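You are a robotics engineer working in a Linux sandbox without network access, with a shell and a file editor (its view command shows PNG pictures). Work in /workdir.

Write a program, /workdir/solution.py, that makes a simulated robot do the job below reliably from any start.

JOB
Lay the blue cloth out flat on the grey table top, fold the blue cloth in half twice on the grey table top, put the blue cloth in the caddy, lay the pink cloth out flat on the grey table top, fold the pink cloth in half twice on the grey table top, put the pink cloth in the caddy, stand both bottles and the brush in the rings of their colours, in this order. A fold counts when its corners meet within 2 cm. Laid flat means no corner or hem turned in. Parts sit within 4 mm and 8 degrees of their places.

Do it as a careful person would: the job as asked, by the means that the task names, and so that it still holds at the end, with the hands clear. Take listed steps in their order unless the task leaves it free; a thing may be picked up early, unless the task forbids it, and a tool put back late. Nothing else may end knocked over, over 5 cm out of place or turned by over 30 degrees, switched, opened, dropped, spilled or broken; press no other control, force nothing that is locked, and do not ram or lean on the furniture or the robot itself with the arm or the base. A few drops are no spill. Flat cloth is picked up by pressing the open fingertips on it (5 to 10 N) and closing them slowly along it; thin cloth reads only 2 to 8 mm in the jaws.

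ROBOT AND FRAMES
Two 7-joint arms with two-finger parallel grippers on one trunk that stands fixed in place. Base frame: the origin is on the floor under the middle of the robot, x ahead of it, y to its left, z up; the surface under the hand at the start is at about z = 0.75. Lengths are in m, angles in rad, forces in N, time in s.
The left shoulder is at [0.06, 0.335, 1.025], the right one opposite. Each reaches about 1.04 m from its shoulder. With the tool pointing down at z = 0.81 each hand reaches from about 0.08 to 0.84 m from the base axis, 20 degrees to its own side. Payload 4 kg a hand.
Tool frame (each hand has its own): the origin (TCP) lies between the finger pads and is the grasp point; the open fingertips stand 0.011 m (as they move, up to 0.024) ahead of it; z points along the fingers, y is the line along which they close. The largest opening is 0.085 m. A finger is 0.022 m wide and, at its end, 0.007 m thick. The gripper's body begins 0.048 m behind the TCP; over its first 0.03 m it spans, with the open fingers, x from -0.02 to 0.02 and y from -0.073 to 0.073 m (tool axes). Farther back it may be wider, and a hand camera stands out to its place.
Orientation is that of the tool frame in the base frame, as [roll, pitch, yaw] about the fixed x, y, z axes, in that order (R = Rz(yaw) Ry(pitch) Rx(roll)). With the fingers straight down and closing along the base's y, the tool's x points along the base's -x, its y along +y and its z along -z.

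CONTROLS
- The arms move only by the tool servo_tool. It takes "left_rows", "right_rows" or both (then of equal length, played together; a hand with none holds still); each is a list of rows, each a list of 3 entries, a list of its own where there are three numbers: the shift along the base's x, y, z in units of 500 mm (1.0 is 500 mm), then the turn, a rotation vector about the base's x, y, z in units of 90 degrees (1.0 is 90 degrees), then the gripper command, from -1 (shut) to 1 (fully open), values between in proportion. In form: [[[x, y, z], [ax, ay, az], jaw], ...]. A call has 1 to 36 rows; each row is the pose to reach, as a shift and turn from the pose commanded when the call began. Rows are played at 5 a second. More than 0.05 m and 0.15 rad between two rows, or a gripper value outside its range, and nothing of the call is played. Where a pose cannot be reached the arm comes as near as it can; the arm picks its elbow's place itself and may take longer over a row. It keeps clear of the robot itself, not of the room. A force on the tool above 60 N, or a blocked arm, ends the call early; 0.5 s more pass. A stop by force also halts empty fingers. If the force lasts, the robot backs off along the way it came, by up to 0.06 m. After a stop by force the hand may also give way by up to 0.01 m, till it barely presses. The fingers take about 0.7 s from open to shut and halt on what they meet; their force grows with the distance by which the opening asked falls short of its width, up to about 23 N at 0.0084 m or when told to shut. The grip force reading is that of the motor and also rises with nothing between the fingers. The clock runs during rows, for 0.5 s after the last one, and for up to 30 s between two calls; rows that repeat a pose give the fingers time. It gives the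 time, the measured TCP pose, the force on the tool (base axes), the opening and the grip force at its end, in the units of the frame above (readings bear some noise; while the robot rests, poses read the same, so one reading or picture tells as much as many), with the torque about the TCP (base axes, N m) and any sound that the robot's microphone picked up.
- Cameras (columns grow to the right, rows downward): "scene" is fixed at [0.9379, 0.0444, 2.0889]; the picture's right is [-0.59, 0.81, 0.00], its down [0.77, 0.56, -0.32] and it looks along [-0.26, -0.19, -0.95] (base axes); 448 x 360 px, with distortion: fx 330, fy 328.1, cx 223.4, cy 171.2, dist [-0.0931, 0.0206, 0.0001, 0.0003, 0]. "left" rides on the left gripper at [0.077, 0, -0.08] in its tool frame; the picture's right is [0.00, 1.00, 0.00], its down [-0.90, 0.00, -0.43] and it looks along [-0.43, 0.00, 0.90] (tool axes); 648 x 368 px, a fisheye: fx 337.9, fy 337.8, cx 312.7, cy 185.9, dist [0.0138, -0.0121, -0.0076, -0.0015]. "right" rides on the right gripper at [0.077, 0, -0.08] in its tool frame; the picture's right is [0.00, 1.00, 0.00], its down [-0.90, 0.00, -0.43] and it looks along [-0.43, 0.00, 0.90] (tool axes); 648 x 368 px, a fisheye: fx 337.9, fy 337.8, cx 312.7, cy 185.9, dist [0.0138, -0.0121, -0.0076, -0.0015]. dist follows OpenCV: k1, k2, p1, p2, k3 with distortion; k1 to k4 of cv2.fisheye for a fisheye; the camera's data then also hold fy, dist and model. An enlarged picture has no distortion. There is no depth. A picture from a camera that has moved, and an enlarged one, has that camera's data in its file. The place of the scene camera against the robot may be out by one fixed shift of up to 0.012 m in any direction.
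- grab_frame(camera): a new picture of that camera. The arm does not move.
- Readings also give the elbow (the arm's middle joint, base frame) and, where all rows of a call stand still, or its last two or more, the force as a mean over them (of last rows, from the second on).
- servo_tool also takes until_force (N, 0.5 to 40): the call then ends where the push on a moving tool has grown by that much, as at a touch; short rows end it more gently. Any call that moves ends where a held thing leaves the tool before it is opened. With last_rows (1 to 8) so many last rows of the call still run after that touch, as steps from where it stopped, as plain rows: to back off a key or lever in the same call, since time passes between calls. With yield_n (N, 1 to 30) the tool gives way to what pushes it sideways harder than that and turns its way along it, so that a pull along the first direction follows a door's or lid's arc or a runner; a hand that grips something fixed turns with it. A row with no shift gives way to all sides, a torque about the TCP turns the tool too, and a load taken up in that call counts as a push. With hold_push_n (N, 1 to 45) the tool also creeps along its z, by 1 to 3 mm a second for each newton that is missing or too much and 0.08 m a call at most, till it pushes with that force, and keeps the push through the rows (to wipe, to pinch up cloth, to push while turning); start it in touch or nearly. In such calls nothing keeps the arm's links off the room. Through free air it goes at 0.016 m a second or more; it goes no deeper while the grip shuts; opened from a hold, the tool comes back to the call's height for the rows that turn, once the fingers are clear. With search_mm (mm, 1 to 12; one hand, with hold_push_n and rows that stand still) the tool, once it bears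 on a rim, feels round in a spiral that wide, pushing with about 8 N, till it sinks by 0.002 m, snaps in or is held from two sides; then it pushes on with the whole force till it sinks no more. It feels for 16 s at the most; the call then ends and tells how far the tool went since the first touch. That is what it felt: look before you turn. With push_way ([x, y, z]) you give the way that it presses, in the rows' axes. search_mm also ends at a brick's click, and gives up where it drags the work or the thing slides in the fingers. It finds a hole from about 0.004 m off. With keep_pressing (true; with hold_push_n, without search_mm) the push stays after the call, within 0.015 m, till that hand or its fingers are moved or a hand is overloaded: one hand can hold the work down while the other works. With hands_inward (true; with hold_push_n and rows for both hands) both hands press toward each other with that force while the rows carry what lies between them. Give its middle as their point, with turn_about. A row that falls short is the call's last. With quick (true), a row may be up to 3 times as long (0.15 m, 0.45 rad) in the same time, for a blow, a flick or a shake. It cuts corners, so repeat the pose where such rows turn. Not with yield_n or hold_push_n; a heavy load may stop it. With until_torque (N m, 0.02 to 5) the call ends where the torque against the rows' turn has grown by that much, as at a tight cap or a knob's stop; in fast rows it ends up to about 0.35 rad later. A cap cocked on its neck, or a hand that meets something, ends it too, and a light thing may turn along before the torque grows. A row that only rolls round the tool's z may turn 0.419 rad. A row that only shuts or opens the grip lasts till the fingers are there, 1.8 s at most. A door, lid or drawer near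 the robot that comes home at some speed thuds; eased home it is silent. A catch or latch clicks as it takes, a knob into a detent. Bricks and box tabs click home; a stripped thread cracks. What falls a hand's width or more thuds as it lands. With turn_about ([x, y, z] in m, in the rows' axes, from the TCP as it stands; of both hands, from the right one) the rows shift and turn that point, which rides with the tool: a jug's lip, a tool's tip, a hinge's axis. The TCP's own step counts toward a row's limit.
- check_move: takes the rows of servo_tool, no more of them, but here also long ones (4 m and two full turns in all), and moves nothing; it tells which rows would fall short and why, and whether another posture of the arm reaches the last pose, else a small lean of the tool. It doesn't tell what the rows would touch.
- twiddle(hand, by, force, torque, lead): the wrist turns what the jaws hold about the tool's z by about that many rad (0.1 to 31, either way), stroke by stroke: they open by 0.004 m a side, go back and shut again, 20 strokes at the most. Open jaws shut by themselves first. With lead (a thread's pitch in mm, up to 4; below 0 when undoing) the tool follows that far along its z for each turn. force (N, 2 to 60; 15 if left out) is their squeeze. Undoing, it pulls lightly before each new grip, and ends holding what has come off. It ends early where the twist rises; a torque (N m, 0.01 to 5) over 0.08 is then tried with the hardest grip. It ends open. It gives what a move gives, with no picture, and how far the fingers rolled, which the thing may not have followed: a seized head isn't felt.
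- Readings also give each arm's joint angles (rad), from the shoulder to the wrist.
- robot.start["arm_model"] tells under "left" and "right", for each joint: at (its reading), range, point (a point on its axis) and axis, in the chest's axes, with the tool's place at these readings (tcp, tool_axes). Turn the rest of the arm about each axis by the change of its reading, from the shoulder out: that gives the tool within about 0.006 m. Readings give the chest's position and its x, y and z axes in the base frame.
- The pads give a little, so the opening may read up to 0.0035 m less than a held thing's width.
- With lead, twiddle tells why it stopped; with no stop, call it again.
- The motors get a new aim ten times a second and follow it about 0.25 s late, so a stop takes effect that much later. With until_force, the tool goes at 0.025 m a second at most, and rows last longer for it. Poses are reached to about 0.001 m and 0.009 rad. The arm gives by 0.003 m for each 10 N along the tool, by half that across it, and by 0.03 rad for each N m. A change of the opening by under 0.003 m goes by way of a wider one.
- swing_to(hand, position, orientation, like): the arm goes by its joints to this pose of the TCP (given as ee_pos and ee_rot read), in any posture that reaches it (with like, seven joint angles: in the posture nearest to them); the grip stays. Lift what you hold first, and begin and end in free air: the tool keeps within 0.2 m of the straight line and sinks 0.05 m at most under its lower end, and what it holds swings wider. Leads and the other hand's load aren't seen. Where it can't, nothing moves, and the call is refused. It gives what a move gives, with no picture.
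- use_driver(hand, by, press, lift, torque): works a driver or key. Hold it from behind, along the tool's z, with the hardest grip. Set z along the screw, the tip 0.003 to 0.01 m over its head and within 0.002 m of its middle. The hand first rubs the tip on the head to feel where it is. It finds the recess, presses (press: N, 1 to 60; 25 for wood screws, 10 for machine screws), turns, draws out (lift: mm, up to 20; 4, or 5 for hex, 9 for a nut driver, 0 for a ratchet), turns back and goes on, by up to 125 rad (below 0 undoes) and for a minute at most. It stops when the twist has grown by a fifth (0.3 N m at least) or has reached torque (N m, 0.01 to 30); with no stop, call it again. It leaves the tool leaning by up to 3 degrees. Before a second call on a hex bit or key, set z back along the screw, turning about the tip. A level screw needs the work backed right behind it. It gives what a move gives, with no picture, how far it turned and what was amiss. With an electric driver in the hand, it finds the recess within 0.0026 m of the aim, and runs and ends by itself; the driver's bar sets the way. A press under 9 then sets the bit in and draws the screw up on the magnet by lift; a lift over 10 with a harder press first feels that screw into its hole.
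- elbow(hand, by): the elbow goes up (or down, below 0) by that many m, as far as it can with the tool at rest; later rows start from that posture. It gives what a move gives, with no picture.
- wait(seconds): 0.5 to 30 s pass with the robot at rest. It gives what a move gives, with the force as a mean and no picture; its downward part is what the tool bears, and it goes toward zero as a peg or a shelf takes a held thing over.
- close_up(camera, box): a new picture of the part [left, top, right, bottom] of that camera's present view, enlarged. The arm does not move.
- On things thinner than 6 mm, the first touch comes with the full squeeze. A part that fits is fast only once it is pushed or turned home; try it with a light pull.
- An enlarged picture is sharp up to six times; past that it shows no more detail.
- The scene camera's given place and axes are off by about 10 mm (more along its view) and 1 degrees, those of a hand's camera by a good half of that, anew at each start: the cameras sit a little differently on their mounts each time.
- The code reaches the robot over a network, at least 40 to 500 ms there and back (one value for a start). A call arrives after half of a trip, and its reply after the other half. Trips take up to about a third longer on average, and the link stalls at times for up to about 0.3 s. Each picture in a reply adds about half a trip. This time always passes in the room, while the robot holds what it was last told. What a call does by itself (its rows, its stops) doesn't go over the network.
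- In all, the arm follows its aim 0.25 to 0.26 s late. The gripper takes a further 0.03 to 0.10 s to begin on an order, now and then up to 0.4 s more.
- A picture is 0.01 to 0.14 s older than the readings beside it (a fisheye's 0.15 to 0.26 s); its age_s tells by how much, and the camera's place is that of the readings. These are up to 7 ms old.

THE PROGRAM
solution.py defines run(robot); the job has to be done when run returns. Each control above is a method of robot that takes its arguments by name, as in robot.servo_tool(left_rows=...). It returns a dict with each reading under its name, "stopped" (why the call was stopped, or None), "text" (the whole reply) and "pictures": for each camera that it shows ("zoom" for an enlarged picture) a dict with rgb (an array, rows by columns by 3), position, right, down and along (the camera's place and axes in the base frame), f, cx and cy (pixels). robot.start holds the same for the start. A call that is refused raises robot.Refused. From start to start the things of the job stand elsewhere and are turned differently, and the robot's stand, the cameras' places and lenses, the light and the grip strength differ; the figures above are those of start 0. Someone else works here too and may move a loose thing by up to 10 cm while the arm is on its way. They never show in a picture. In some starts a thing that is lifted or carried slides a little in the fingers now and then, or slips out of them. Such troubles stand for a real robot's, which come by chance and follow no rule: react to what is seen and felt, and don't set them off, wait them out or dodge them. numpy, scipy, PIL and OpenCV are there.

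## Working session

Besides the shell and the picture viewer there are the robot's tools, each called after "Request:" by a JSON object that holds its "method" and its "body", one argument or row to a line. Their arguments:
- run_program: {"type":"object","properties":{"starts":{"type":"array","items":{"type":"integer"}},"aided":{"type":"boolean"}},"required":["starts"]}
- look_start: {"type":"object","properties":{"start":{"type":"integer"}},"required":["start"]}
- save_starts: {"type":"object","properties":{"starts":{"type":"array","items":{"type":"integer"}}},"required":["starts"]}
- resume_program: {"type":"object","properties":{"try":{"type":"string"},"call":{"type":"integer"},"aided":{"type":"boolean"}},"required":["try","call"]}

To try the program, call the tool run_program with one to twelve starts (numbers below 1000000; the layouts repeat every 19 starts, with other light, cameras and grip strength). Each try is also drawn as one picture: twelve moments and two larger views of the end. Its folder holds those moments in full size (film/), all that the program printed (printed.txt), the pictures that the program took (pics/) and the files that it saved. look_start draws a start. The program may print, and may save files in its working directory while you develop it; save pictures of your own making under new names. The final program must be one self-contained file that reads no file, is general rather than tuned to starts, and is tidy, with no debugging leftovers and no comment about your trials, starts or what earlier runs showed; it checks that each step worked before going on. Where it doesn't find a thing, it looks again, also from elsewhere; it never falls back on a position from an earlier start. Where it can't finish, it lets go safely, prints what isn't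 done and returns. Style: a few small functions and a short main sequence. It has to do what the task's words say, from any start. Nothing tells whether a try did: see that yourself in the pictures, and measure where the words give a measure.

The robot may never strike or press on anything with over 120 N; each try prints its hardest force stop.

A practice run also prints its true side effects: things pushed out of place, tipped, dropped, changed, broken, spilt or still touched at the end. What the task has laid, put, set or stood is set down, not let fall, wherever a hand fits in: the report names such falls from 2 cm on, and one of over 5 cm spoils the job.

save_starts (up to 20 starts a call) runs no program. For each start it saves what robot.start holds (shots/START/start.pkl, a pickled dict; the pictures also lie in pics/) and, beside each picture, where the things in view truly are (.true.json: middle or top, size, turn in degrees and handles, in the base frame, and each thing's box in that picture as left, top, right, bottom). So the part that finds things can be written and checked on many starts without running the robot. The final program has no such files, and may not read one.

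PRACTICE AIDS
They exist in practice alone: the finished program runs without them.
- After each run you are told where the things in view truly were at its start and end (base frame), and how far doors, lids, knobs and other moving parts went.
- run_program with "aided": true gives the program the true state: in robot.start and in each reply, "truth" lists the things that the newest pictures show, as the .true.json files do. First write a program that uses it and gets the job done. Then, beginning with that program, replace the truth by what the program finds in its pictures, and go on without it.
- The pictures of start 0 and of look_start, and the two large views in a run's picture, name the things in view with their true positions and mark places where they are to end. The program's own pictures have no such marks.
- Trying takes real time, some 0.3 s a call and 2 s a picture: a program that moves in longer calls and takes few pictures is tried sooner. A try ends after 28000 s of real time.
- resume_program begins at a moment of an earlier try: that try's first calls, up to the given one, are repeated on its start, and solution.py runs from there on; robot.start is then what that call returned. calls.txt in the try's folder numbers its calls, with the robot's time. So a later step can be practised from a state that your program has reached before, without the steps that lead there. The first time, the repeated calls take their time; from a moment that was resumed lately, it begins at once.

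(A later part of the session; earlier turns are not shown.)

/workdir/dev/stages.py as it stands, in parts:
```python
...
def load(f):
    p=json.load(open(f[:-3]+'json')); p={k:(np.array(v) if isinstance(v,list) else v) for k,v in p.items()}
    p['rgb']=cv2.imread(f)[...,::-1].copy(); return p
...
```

View /workdir/pics/m.png

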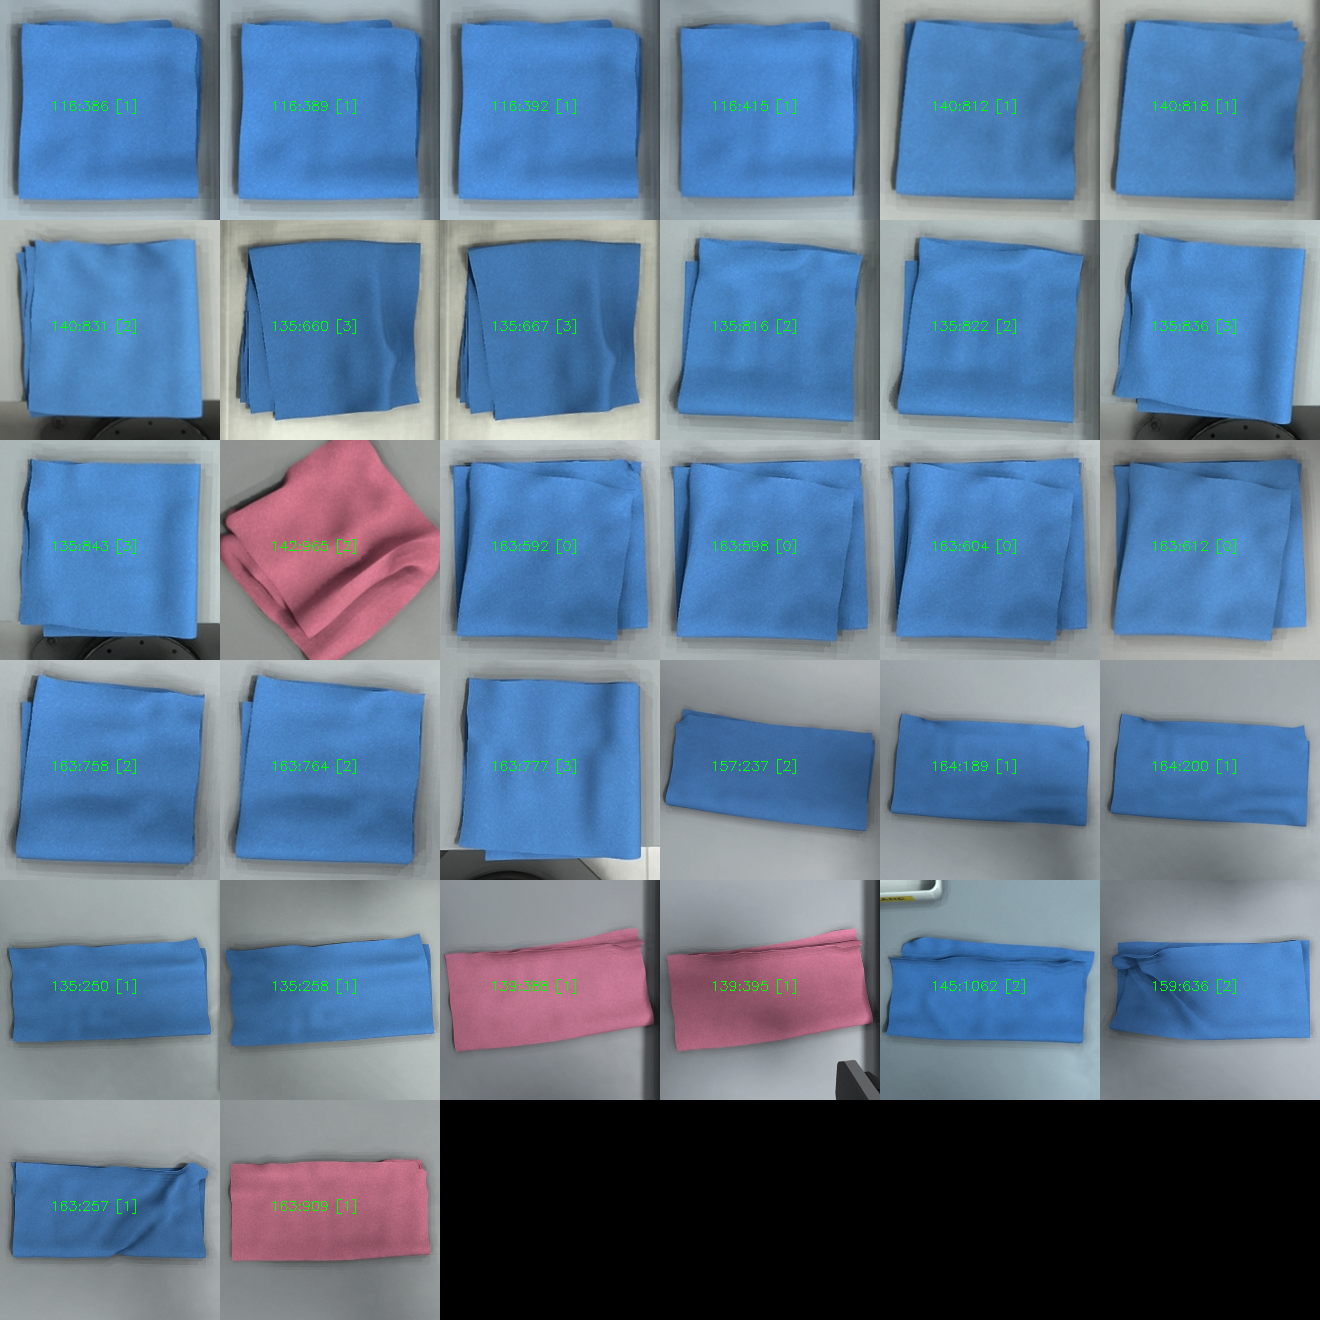

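```bash
cd /workdir && cp solution.py dev/old/solution_105.py && mkdir -p dev/old/v105 && cp dev/[a-m]_*.py dev/old/v105/ && ls runs | grep -E "start(166|169|170|171|173|177|180|181|182|183)$"
```

```text
(no output)
```

Request:
{"method": "run_program", "body": {
  "starts": [166,169,170,171,173,177,180,181,182,183],
  "aided": false
}}

```text
start 166: the program ran to its end; ended at 1377 s after 598 calls; force stops 0; side effects: none; picture: runs/105_start166/film.png
truly, at the start (base frame, m): blue cloth middle [0.448, 0.39, 0.767], its own corners [[0.469, 0.42, 0.75], [0.461, 0.337, 0.761], [0.494, 0.379, 0.771], [0.503, 0.508, 0.751]], 30% lying open; grey table top top [0.75, 0.05, 0.75], turned 90.0 degrees; caddy top [0.572, -0.215, 0.754], turned -90.0 degrees; pink cloth middle [0.718, 0.288, 0.767], its own corners [[0.655, 0.356, 0.751], [0.69, 0.27, 0.751], [0.825, 0.217, 0.751], [0.811, 0.322, 0.754]], 24% lying open; spray bottle middle [0.409, -0.465, 0.81], turned 55.0 degrees; polish bottle middle [0.475, -0.488, 0.795], turned -49.0 degrees; dusting brush middle [0.533, -0.412, 0.798], turned 164.0 degrees; panel caddy middle [0.572, -0.238, 0.77], turned -90.0 degrees
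truly, at the end (base frame, m): blue cloth middle [0.652, -0.204, 0.757], its own corners [[0.591, -0.142, 0.756], [0.586, -0.143, 0.758], [0.589, -0.14, 0.76], [0.591, -0.14, 0.755]], 26% lying open; grey table top top [0.75, 0.05, 0.75], turned 90.0 degrees; caddy top [0.572, -0.216, 0.754], turned -90.0 degrees; pink cloth middle [0.496, -0.213, 0.759], its own corners [[0.437, -0.153, 0.761], [0.431, -0.153, 0.759], [0.435, -0.14, 0.761], [0.438, -0.148, 0.758]], 26% lying open; spray bottle middle [0.711, -0.332, 0.814], turned 56.0 degrees; polish bottle middle [0.648, -0.33, 0.799], turned -159.0 degrees; dusting brush middle [0.589, -0.329, 0.802], turned 165.0 degrees; panel caddy middle [0.572, -0.239, 0.77], turned -90.0 degrees

start 169: the program ran to its end; ended at 1041 s after 493 calls; force stops 0; side effects: none; picture: runs/105_start169/film.png
truly, at the start (base frame, m): blue cloth middle [0.462, 0.152, 0.769], its own corners [[0.467, 0.151, 0.751], [0.438, 0.047, 0.751], [0.422, 0.152, 0.788], [0.515, 0.243, 0.751]], 29% lying open; grey table top top [0.75, -0.1, 0.75], turned 90.0 degrees; caddy top [0.572, -0.365, 0.754], turned -90.0 degrees; pink cloth middle [0.707, 0.271, 0.764], its own corners [[0.636, 0.296, 0.751], [0.669, 0.22, 0.751], [0.824, 0.213, 0.751], [0.774, 0.331, 0.754]], 30% lying open; spray bottle middle [0.643, -0.622, 0.81], turned -48.0 degrees; polish bottle middle [0.554, -0.549, 0.795], turned 94.0 degrees; dusting brush middle [0.434, -0.61, 0.798], turned -9.0 degrees; panel caddy middle [0.572, -0.388, 0.77], turned -90.0 degrees
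truly, at the end (base frame, m): blue cloth middle [0.65, -0.355, 0.757], its own corners [[0.59, -0.291, 0.762], [0.585, -0.294, 0.757], [0.586, -0.293, 0.756], [0.588, -0.291, 0.755]], 26% lying open; grey table top top [0.75, -0.1, 0.75], turned 90.0 degrees; caddy top [0.572, -0.365, 0.754], turned -90.0 degrees; pink cloth middle [0.492, -0.354, 0.757], its own corners [[0.428, -0.292, 0.756], [0.427, -0.293, 0.759], [0.43, -0.289, 0.76], [0.431, -0.29, 0.756]], 26% lying open; spray bottle middle [0.713, -0.482, 0.814], turned -48.0 degrees; polish bottle middle [0.649, -0.478, 0.799], turned 94.0 degrees; dusting brush middle [0.591, -0.478, 0.802], turned -10.0 degrees; panel caddy middle [0.572, -0.389, 0.77], turned -90.0 degrees

start 170: the program ran to its end; ended at 1664 s after 754 calls; force stops 0; side effects: none; picture: runs/105_start170/film.png
truly, at the start (base frame, m): blue cloth middle [0.449, 0.422, 0.766], its own corners [[0.446, 0.447, 0.751], [0.417, 0.35, 0.751], [0.459, 0.426, 0.779], [0.548, 0.517, 0.751]], 34% lying open; grey table top top [0.75, 0.05, 0.75], turned 90.0 degrees; caddy top [0.572, -0.215, 0.754], turned -90.0 degrees; pink cloth middle [0.681, 0.322, 0.762], its own corners [[0.615, 0.357, 0.751], [0.664, 0.296, 0.751], [0.8, 0.267, 0.751], [0.695, 0.267, 0.751]], 24% lying open; spray bottle middle [0.431, -0.434, 0.81], turned -39.0 degrees; polish bottle middle [0.537, -0.47, 0.795], turned -15.0 degrees; dusting brush middle [0.655, -0.414, 0.798], turned -16.0 degrees; panel caddy middle [0.572, -0.238, 0.77], turned -90.0 degrees
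truly, at the end (base frame, m): blue cloth middle [0.652, -0.211, 0.757], its own corners [[0.587, -0.149, 0.759], [0.592, -0.147, 0.755], [0.593, -0.144, 0.762], [0.587, -0.147, 0.76]], 26% lying open; grey table top top [0.75, 0.05, 0.75], turned 90.0 degrees; caddy top [0.572, -0.219, 0.754], turned -90.0 degrees; pink cloth middle [0.49, -0.211, 0.757], its own corners [[0.425, -0.149, 0.755], [0.429, -0.147, 0.755], [0.433, -0.144, 0.757], [0.426, -0.148, 0.756]], 25% lying open; spray bottle middle [0.711, -0.339, 0.814], turned -40.0 degrees; polish bottle middle [0.648, -0.333, 0.799], turned -15.0 degrees; dusting brush middle [0.59, -0.332, 0.802], turned -67.0 degrees; panel caddy middle [0.572, -0.243, 0.77], turned -90.0 degrees

start 171: the program ran to its end; ended at 1037 s after 484 calls; force stops 0; side effects: none; picture: runs/105_start171/film.png
truly, at the start (base frame, m): blue cloth middle [0.459, 0.261, 0.766], its own corners [[0.471, 0.272, 0.751], [0.48, 0.178, 0.751], [0.438, 0.265, 0.786], [0.472, 0.394, 0.752]], 31% lying open; grey table top top [0.75, -0.1, 0.75], turned 90.0 degrees; caddy top [0.572, -0.365, 0.754], turned -90.0 degrees; pink cloth middle [0.72, 0.174, 0.767], its own corners [[0.639, 0.203, 0.751], [0.68, 0.129, 0.751], [0.838, 0.17, 0.752], [0.807, 0.206, 0.754]], 22% lying open; spray bottle middle [0.379, -0.553, 0.81], turned 123.0 degrees; polish bottle middle [0.618, -0.582, 0.795], turned -88.0 degrees; dusting brush middle [0.44, -0.643, 0.798], turned -67.0 degrees; panel caddy middle [0.572, -0.388, 0.77], turned -90.0 degrees
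truly, at the end (base frame, m): blue cloth middle [0.648, -0.346, 0.757], its own corners [[0.585, -0.282, 0.757], [0.586, -0.283, 0.755], [0.583, -0.285, 0.755], [0.582, -0.283, 0.756]], 25% lying open; grey table top top [0.75, -0.1, 0.75], turned 90.0 degrees; caddy top [0.567, -0.359, 0.754], turned -90.0 degrees; pink cloth middle [0.487, -0.349, 0.757], its own corners [[0.429, -0.283, 0.761], [0.423, -0.286, 0.76], [0.422, -0.287, 0.756], [0.424, -0.287, 0.756]], 26% lying open; spray bottle middle [0.706, -0.476, 0.814], turned 120.0 degrees; polish bottle middle [0.642, -0.474, 0.799], turned -87.0 degrees; dusting brush middle [0.584, -0.472, 0.802], turned -68.0 degrees; panel caddy middle [0.567, -0.383, 0.77], turned -90.0 degrees

start 173: the program ran to its end; ended at 4301 s after 1588 calls; force stops 0; side effects: none; picture: runs/105_start173/film.png
truly, at the start (base frame, m): blue cloth middle [0.361, 0.481, 0.768], its own corners [[0.377, 0.495, 0.751], [0.392, 0.423, 0.761], [0.373, 0.483, 0.801], [0.404, 0.559, 0.751]], 27% lying open; grey table top top [0.65, 0.1, 0.75], turned 90.0 degrees; caddy top [0.472, -0.165, 0.754], turned -90.0 degrees; pink cloth middle [0.599, 0.326, 0.767], its own corners [[0.555, 0.405, 0.751], [0.559, 0.309, 0.751], [0.697, 0.229, 0.751], [0.672, 0.368, 0.757]], 28% lying open; spray bottle middle [0.287, -0.34, 0.81], turned -95.0 degrees; polish bottle middle [0.521, -0.364, 0.795], turned 34.0 degrees; dusting brush middle [0.481, -0.429, 0.798], turned 127.0 degrees; panel caddy middle [0.472, -0.188, 0.77], turned -90.0 degrees
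truly, at the end (base frame, m): blue cloth middle [0.55, -0.159, 0.758], its own corners [[0.488, -0.097, 0.76], [0.484, -0.097, 0.761], [0.49, -0.101, 0.761], [0.493, -0.096, 0.758]], 26% lying open; grey table top top [0.65, 0.1, 0.75], turned 90.0 degrees; caddy top [0.471, -0.171, 0.754], turned -90.0 degrees; pink cloth middle [0.387, -0.166, 0.757], its own corners [[0.32, -0.105, 0.765], [0.321, -0.107, 0.761], [0.322, -0.105, 0.757], [0.327, -0.105, 0.765]], 27% lying open; spray bottle middle [0.611, -0.291, 0.814], turned -6.0 degrees; polish bottle middle [0.546, -0.286, 0.799], turned 114.0 degrees; dusting brush middle [0.488, -0.284, 0.802], turned 128.0 degrees; panel caddy middle [0.471, -0.194, 0.77], turned -90.0 degrees

start 177: the program ran to its end; ended at 910 s after 470 calls; force stops 0; side effects: none; picture: runs/105_start177/film.png
truly, at the start (base frame, m): blue cloth middle [0.502, 0.325, 0.768], its own corners [[0.487, 0.328, 0.75], [0.522, 0.232, 0.751], [0.475, 0.324, 0.786], [0.547, 0.396, 0.751]], 26% lying open; grey table top top [0.8, 0.0, 0.75], turned 90.0 degrees; caddy top [0.622, -0.265, 0.754], turned -90.0 degrees; pink cloth middle [0.726, 0.273, 0.767], its own corners [[0.648, 0.304, 0.751], [0.676, 0.23, 0.751], [0.846, 0.251, 0.751], [0.802, 0.329, 0.754]], 27% lying open; spray bottle middle [0.45, -0.465, 0.81], turned -89.0 degrees; polish bottle middle [0.63, -0.496, 0.795], turned 54.0 degrees; dusting brush middle [0.521, -0.492, 0.798], turned -50.0 degrees; panel caddy middle [0.622, -0.288, 0.77], turned -90.0 degrees
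truly, at the end (base frame, m): blue cloth middle [0.7, -0.265, 0.757], its own corners [[0.638, -0.199, 0.757], [0.642, -0.196, 0.757], [0.634, -0.21, 0.758], [0.635, -0.202, 0.757]], 27% lying open; grey table top top [0.8, 0.0, 0.75], turned 90.0 degrees; caddy top [0.623, -0.266, 0.754], turned -92.0 degrees; pink cloth middle [0.546, -0.258, 0.757], its own corners [[0.493, -0.188, 0.755], [0.49, -0.188, 0.758], [0.486, -0.189, 0.757], [0.496, -0.191, 0.761]], 26% lying open; spray bottle middle [0.758, -0.389, 0.814], turned -87.0 degrees; polish bottle middle [0.695, -0.381, 0.799], turned 51.0 degrees; dusting brush middle [0.636, -0.378, 0.802], turned -50.0 degrees; panel caddy middle [0.622, -0.289, 0.77], turned -92.0 degrees

start 180: the program ran to its end; ended at 1995 s after 960 calls; force stops 0; side effects: none; picture: runs/105_start180/film.png
truly, at the start (base frame, m): blue cloth middle [0.477, 0.29, 0.768], its own corners [[0.486, 0.304, 0.751], [0.509, 0.229, 0.756], [0.486, 0.31, 0.782], [0.515, 0.418, 0.751]], 31% lying open; grey table top top [0.75, -0.05, 0.75], turned 90.0 degrees; caddy top [0.572, -0.315, 0.754], turned -90.0 degrees; pink cloth middle [0.727, 0.277, 0.767], its own corners [[0.65, 0.295, 0.751], [0.702, 0.241, 0.751], [0.854, 0.24, 0.751], [0.782, 0.353, 0.754]], 30% lying open; spray bottle middle [0.512, -0.562, 0.81], turned 56.0 degrees; polish bottle middle [0.412, -0.576, 0.795], turned -147.0 degrees; dusting brush middle [0.664, -0.53, 0.798], turned -167.0 degrees; panel caddy middle [0.572, -0.338, 0.77], turned -90.0 degrees
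truly, at the end (base frame, m): blue cloth middle [0.65, -0.301, 0.757], its own corners [[0.585, -0.241, 0.757], [0.588, -0.239, 0.756], [0.588, -0.239, 0.763], [0.582, -0.24, 0.757]], 27% lying open; grey table top top [0.75, -0.05, 0.75], turned 90.0 degrees; caddy top [0.572, -0.314, 0.754], turned -90.0 degrees; pink cloth middle [0.486, -0.303, 0.757], its own corners [[0.422, -0.244, 0.757], [0.423, -0.24, 0.755], [0.426, -0.243, 0.762], [0.42, -0.245, 0.762]], 26% lying open; spray bottle middle [0.712, -0.432, 0.814], turned 56.0 degrees; polish bottle middle [0.65, -0.427, 0.799], turned -147.0 degrees; dusting brush middle [0.591, -0.425, 0.802], turned 154.0 degrees; panel caddy middle [0.572, -0.338, 0.77], turned -90.0 degrees

start 181: the program ran to its end; ended at 1799 s after 834 calls; force stops 0; side effects: none; picture: runs/105_start181/film.png
truly, at the start (base frame, m): blue cloth middle [0.421, 0.248, 0.771], its own corners [[0.388, 0.25, 0.75], [0.389, 0.17, 0.751], [0.369, 0.257, 0.787], [0.525, 0.293, 0.751]], 26% lying open; grey table top top [0.7, -0.05, 0.75], turned 90.0 degrees; caddy top [0.522, -0.315, 0.754], turned -90.0 degrees; pink cloth middle [0.688, 0.214, 0.768], its own corners [[0.594, 0.246, 0.751], [0.645, 0.177, 0.751], [0.816, 0.204, 0.751], [0.783, 0.206, 0.782]], 21% lying open; spray bottle middle [0.414, -0.587, 0.81], turned 80.0 degrees; polish bottle middle [0.367, -0.511, 0.795], turned -161.0 degrees; dusting brush middle [0.51, -0.548, 0.798], turned -35.0 degrees; panel caddy middle [0.522, -0.338, 0.77], turned -90.0 degrees
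truly, at the end (base frame, m): blue cloth middle [0.598, -0.299, 0.757], its own corners [[0.541, -0.232, 0.757], [0.538, -0.233, 0.755], [0.535, -0.235, 0.755], [0.536, -0.235, 0.756]], 26% lying open; grey table top top [0.7, -0.05, 0.75], turned 90.0 degrees; caddy top [0.517, -0.308, 0.754], turned -92.0 degrees; pink cloth middle [0.439, -0.294, 0.757], its own corners [[0.382, -0.229, 0.76], [0.376, -0.231, 0.755], [0.375, -0.231, 0.755], [0.376, -0.229, 0.757]], 27% lying open; spray bottle middle [0.653, -0.43, 0.814], turned 83.0 degrees; polish bottle middle [0.588, -0.423, 0.799], turned -158.0 degrees; dusting brush middle [0.53, -0.421, 0.802], turned -36.0 degrees; panel caddy middle [0.516, -0.331, 0.77], turned -92.0 degrees

start 182: the program ran to its end; ended at 2277 s after 1072 calls; force stops 0; side effects: none; picture: runs/105_start182/film.png
truly, at the start (base frame, m): blue cloth middle [0.436, 0.144, 0.766], its own corners [[0.45, 0.117, 0.751], [0.409, 0.06, 0.751], [0.415, 0.149, 0.78], [0.508, 0.253, 0.751]], 31% lying open; grey table top top [0.7, -0.1, 0.75], turned 90.0 degrees; caddy top [0.522, -0.365, 0.754], turned -90.0 degrees; pink cloth middle [0.685, 0.169, 0.765], its own corners [[0.606, 0.187, 0.751], [0.673, 0.145, 0.751], [0.807, 0.158, 0.751], [0.749, 0.232, 0.756]], 26% lying open; spray bottle middle [0.375, -0.606, 0.81], turned 175.0 degrees; polish bottle middle [0.55, -0.559, 0.795], turned 77.0 degrees; dusting brush middle [0.482, -0.604, 0.798], turned -145.0 degrees; panel caddy middle [0.522, -0.388, 0.77], turned -90.0 degrees
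truly, at the end (base frame, m): blue cloth middle [0.601, -0.353, 0.757], its own corners [[0.536, -0.293, 0.755], [0.537, -0.289, 0.757], [0.534, -0.291, 0.756], [0.535, -0.294, 0.755]], 26% lying open; grey table top top [0.7, -0.1, 0.75], turned 90.0 degrees; caddy top [0.522, -0.365, 0.754], turned -90.0 degrees; pink cloth middle [0.446, -0.356, 0.758], its own corners [[0.384, -0.291, 0.755], [0.384, -0.29, 0.756], [0.381, -0.292, 0.756], [0.398, -0.297, 0.762]], 26% lying open; spray bottle middle [0.662, -0.481, 0.814], turned 176.0 degrees; polish bottle middle [0.598, -0.479, 0.799], turned -50.0 degrees; dusting brush middle [0.54, -0.478, 0.802], turned -144.0 degrees; panel caddy middle [0.522, -0.388, 0.77], turned -90.0 degrees

start 183: the program ran to its end; ended at 961 s after 470 calls; force stops 0; side effects: none; picture: runs/105_start183/film.png
truly, at the start (base frame, m): blue cloth middle [0.494, 0.225, 0.766], its own corners [[0.466, 0.212, 0.751], [0.455, 0.112, 0.751], [0.448, 0.202, 0.794], [0.558, 0.312, 0.751]], 32% lying open; grey table top top [0.75, -0.05, 0.75], turned 90.0 degrees; caddy top [0.572, -0.315, 0.754], turned -90.0 degrees; pink cloth middle [0.708, 0.279, 0.768], its own corners [[0.647, 0.353, 0.751], [0.68, 0.269, 0.751], [0.81, 0.208, 0.751], [0.798, 0.308, 0.764]], 24% lying open; spray bottle middle [0.559, -0.604, 0.81], turned 22.0 degrees; polish bottle middle [0.469, -0.5, 0.795], turned -107.0 degrees; dusting brush middle [0.648, -0.564, 0.798], turned -93.0 degrees; panel caddy middle [0.572, -0.338, 0.77], turned -90.0 degrees
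truly, at the end (base frame, m): blue cloth middle [0.65, -0.304, 0.757], its own corners [[0.586, -0.242, 0.755], [0.587, -0.241, 0.759], [0.582, -0.242, 0.758], [0.59, -0.242, 0.756]], 26% lying open; grey table top top [0.75, -0.05, 0.75], turned 90.0 degrees; caddy top [0.572, -0.315, 0.754], turned -90.0 degrees; pink cloth middle [0.497, -0.301, 0.757], its own corners [[0.435, -0.238, 0.755], [0.435, -0.235, 0.758], [0.432, -0.236, 0.756], [0.436, -0.239, 0.756]], 27% lying open; spray bottle middle [0.712, -0.434, 0.814], turned 22.0 degrees; polish bottle middle [0.648, -0.43, 0.799], turned -107.0 degrees; dusting brush middle [0.589, -0.426, 0.802], turned -93.0 degrees; panel caddy middle [0.572, -0.338, 0.77], turned -90.0 degrees
```

```bash
cd /workdir; rm -f pics/all.png; left=$(( $(date -d 12:09 +%s) - $(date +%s) )); echo $left; if [ $left -gt 100 ]; then (timeout 30 python3 dev/stages.py 105 173 169 171 177 183 > /tmp/a.txt 2>&1 & timeout 30 python3 dev/stages.py 105 166 170 180 181 182 > /tmp/b.txt 2>&1; wait); cat /tmp/a.txt /tmp/b.txt; python3 - <<'EOF'
import pickle,cv2,numpy as np
D=[pickle.load(open(f'/tmp/stage_105_{s}.pkl','rb')) for s in (166,169,170,171,173,177,180,181,182,183)]
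cv2.imwrite('pics/all.png',np.vstack([np.hstack([cv2.resize(d[c][j][1],(190,190),interpolation=cv2.INTER_AREA) for d in D]) for c in ('blue','pink') for j in range(3)]))
EOF
fi
```

```text
-1418
```

View /workdir/pics/all.png

```text
The path /workdir/pics/all.png does not exist. Please provide a valid path.
```

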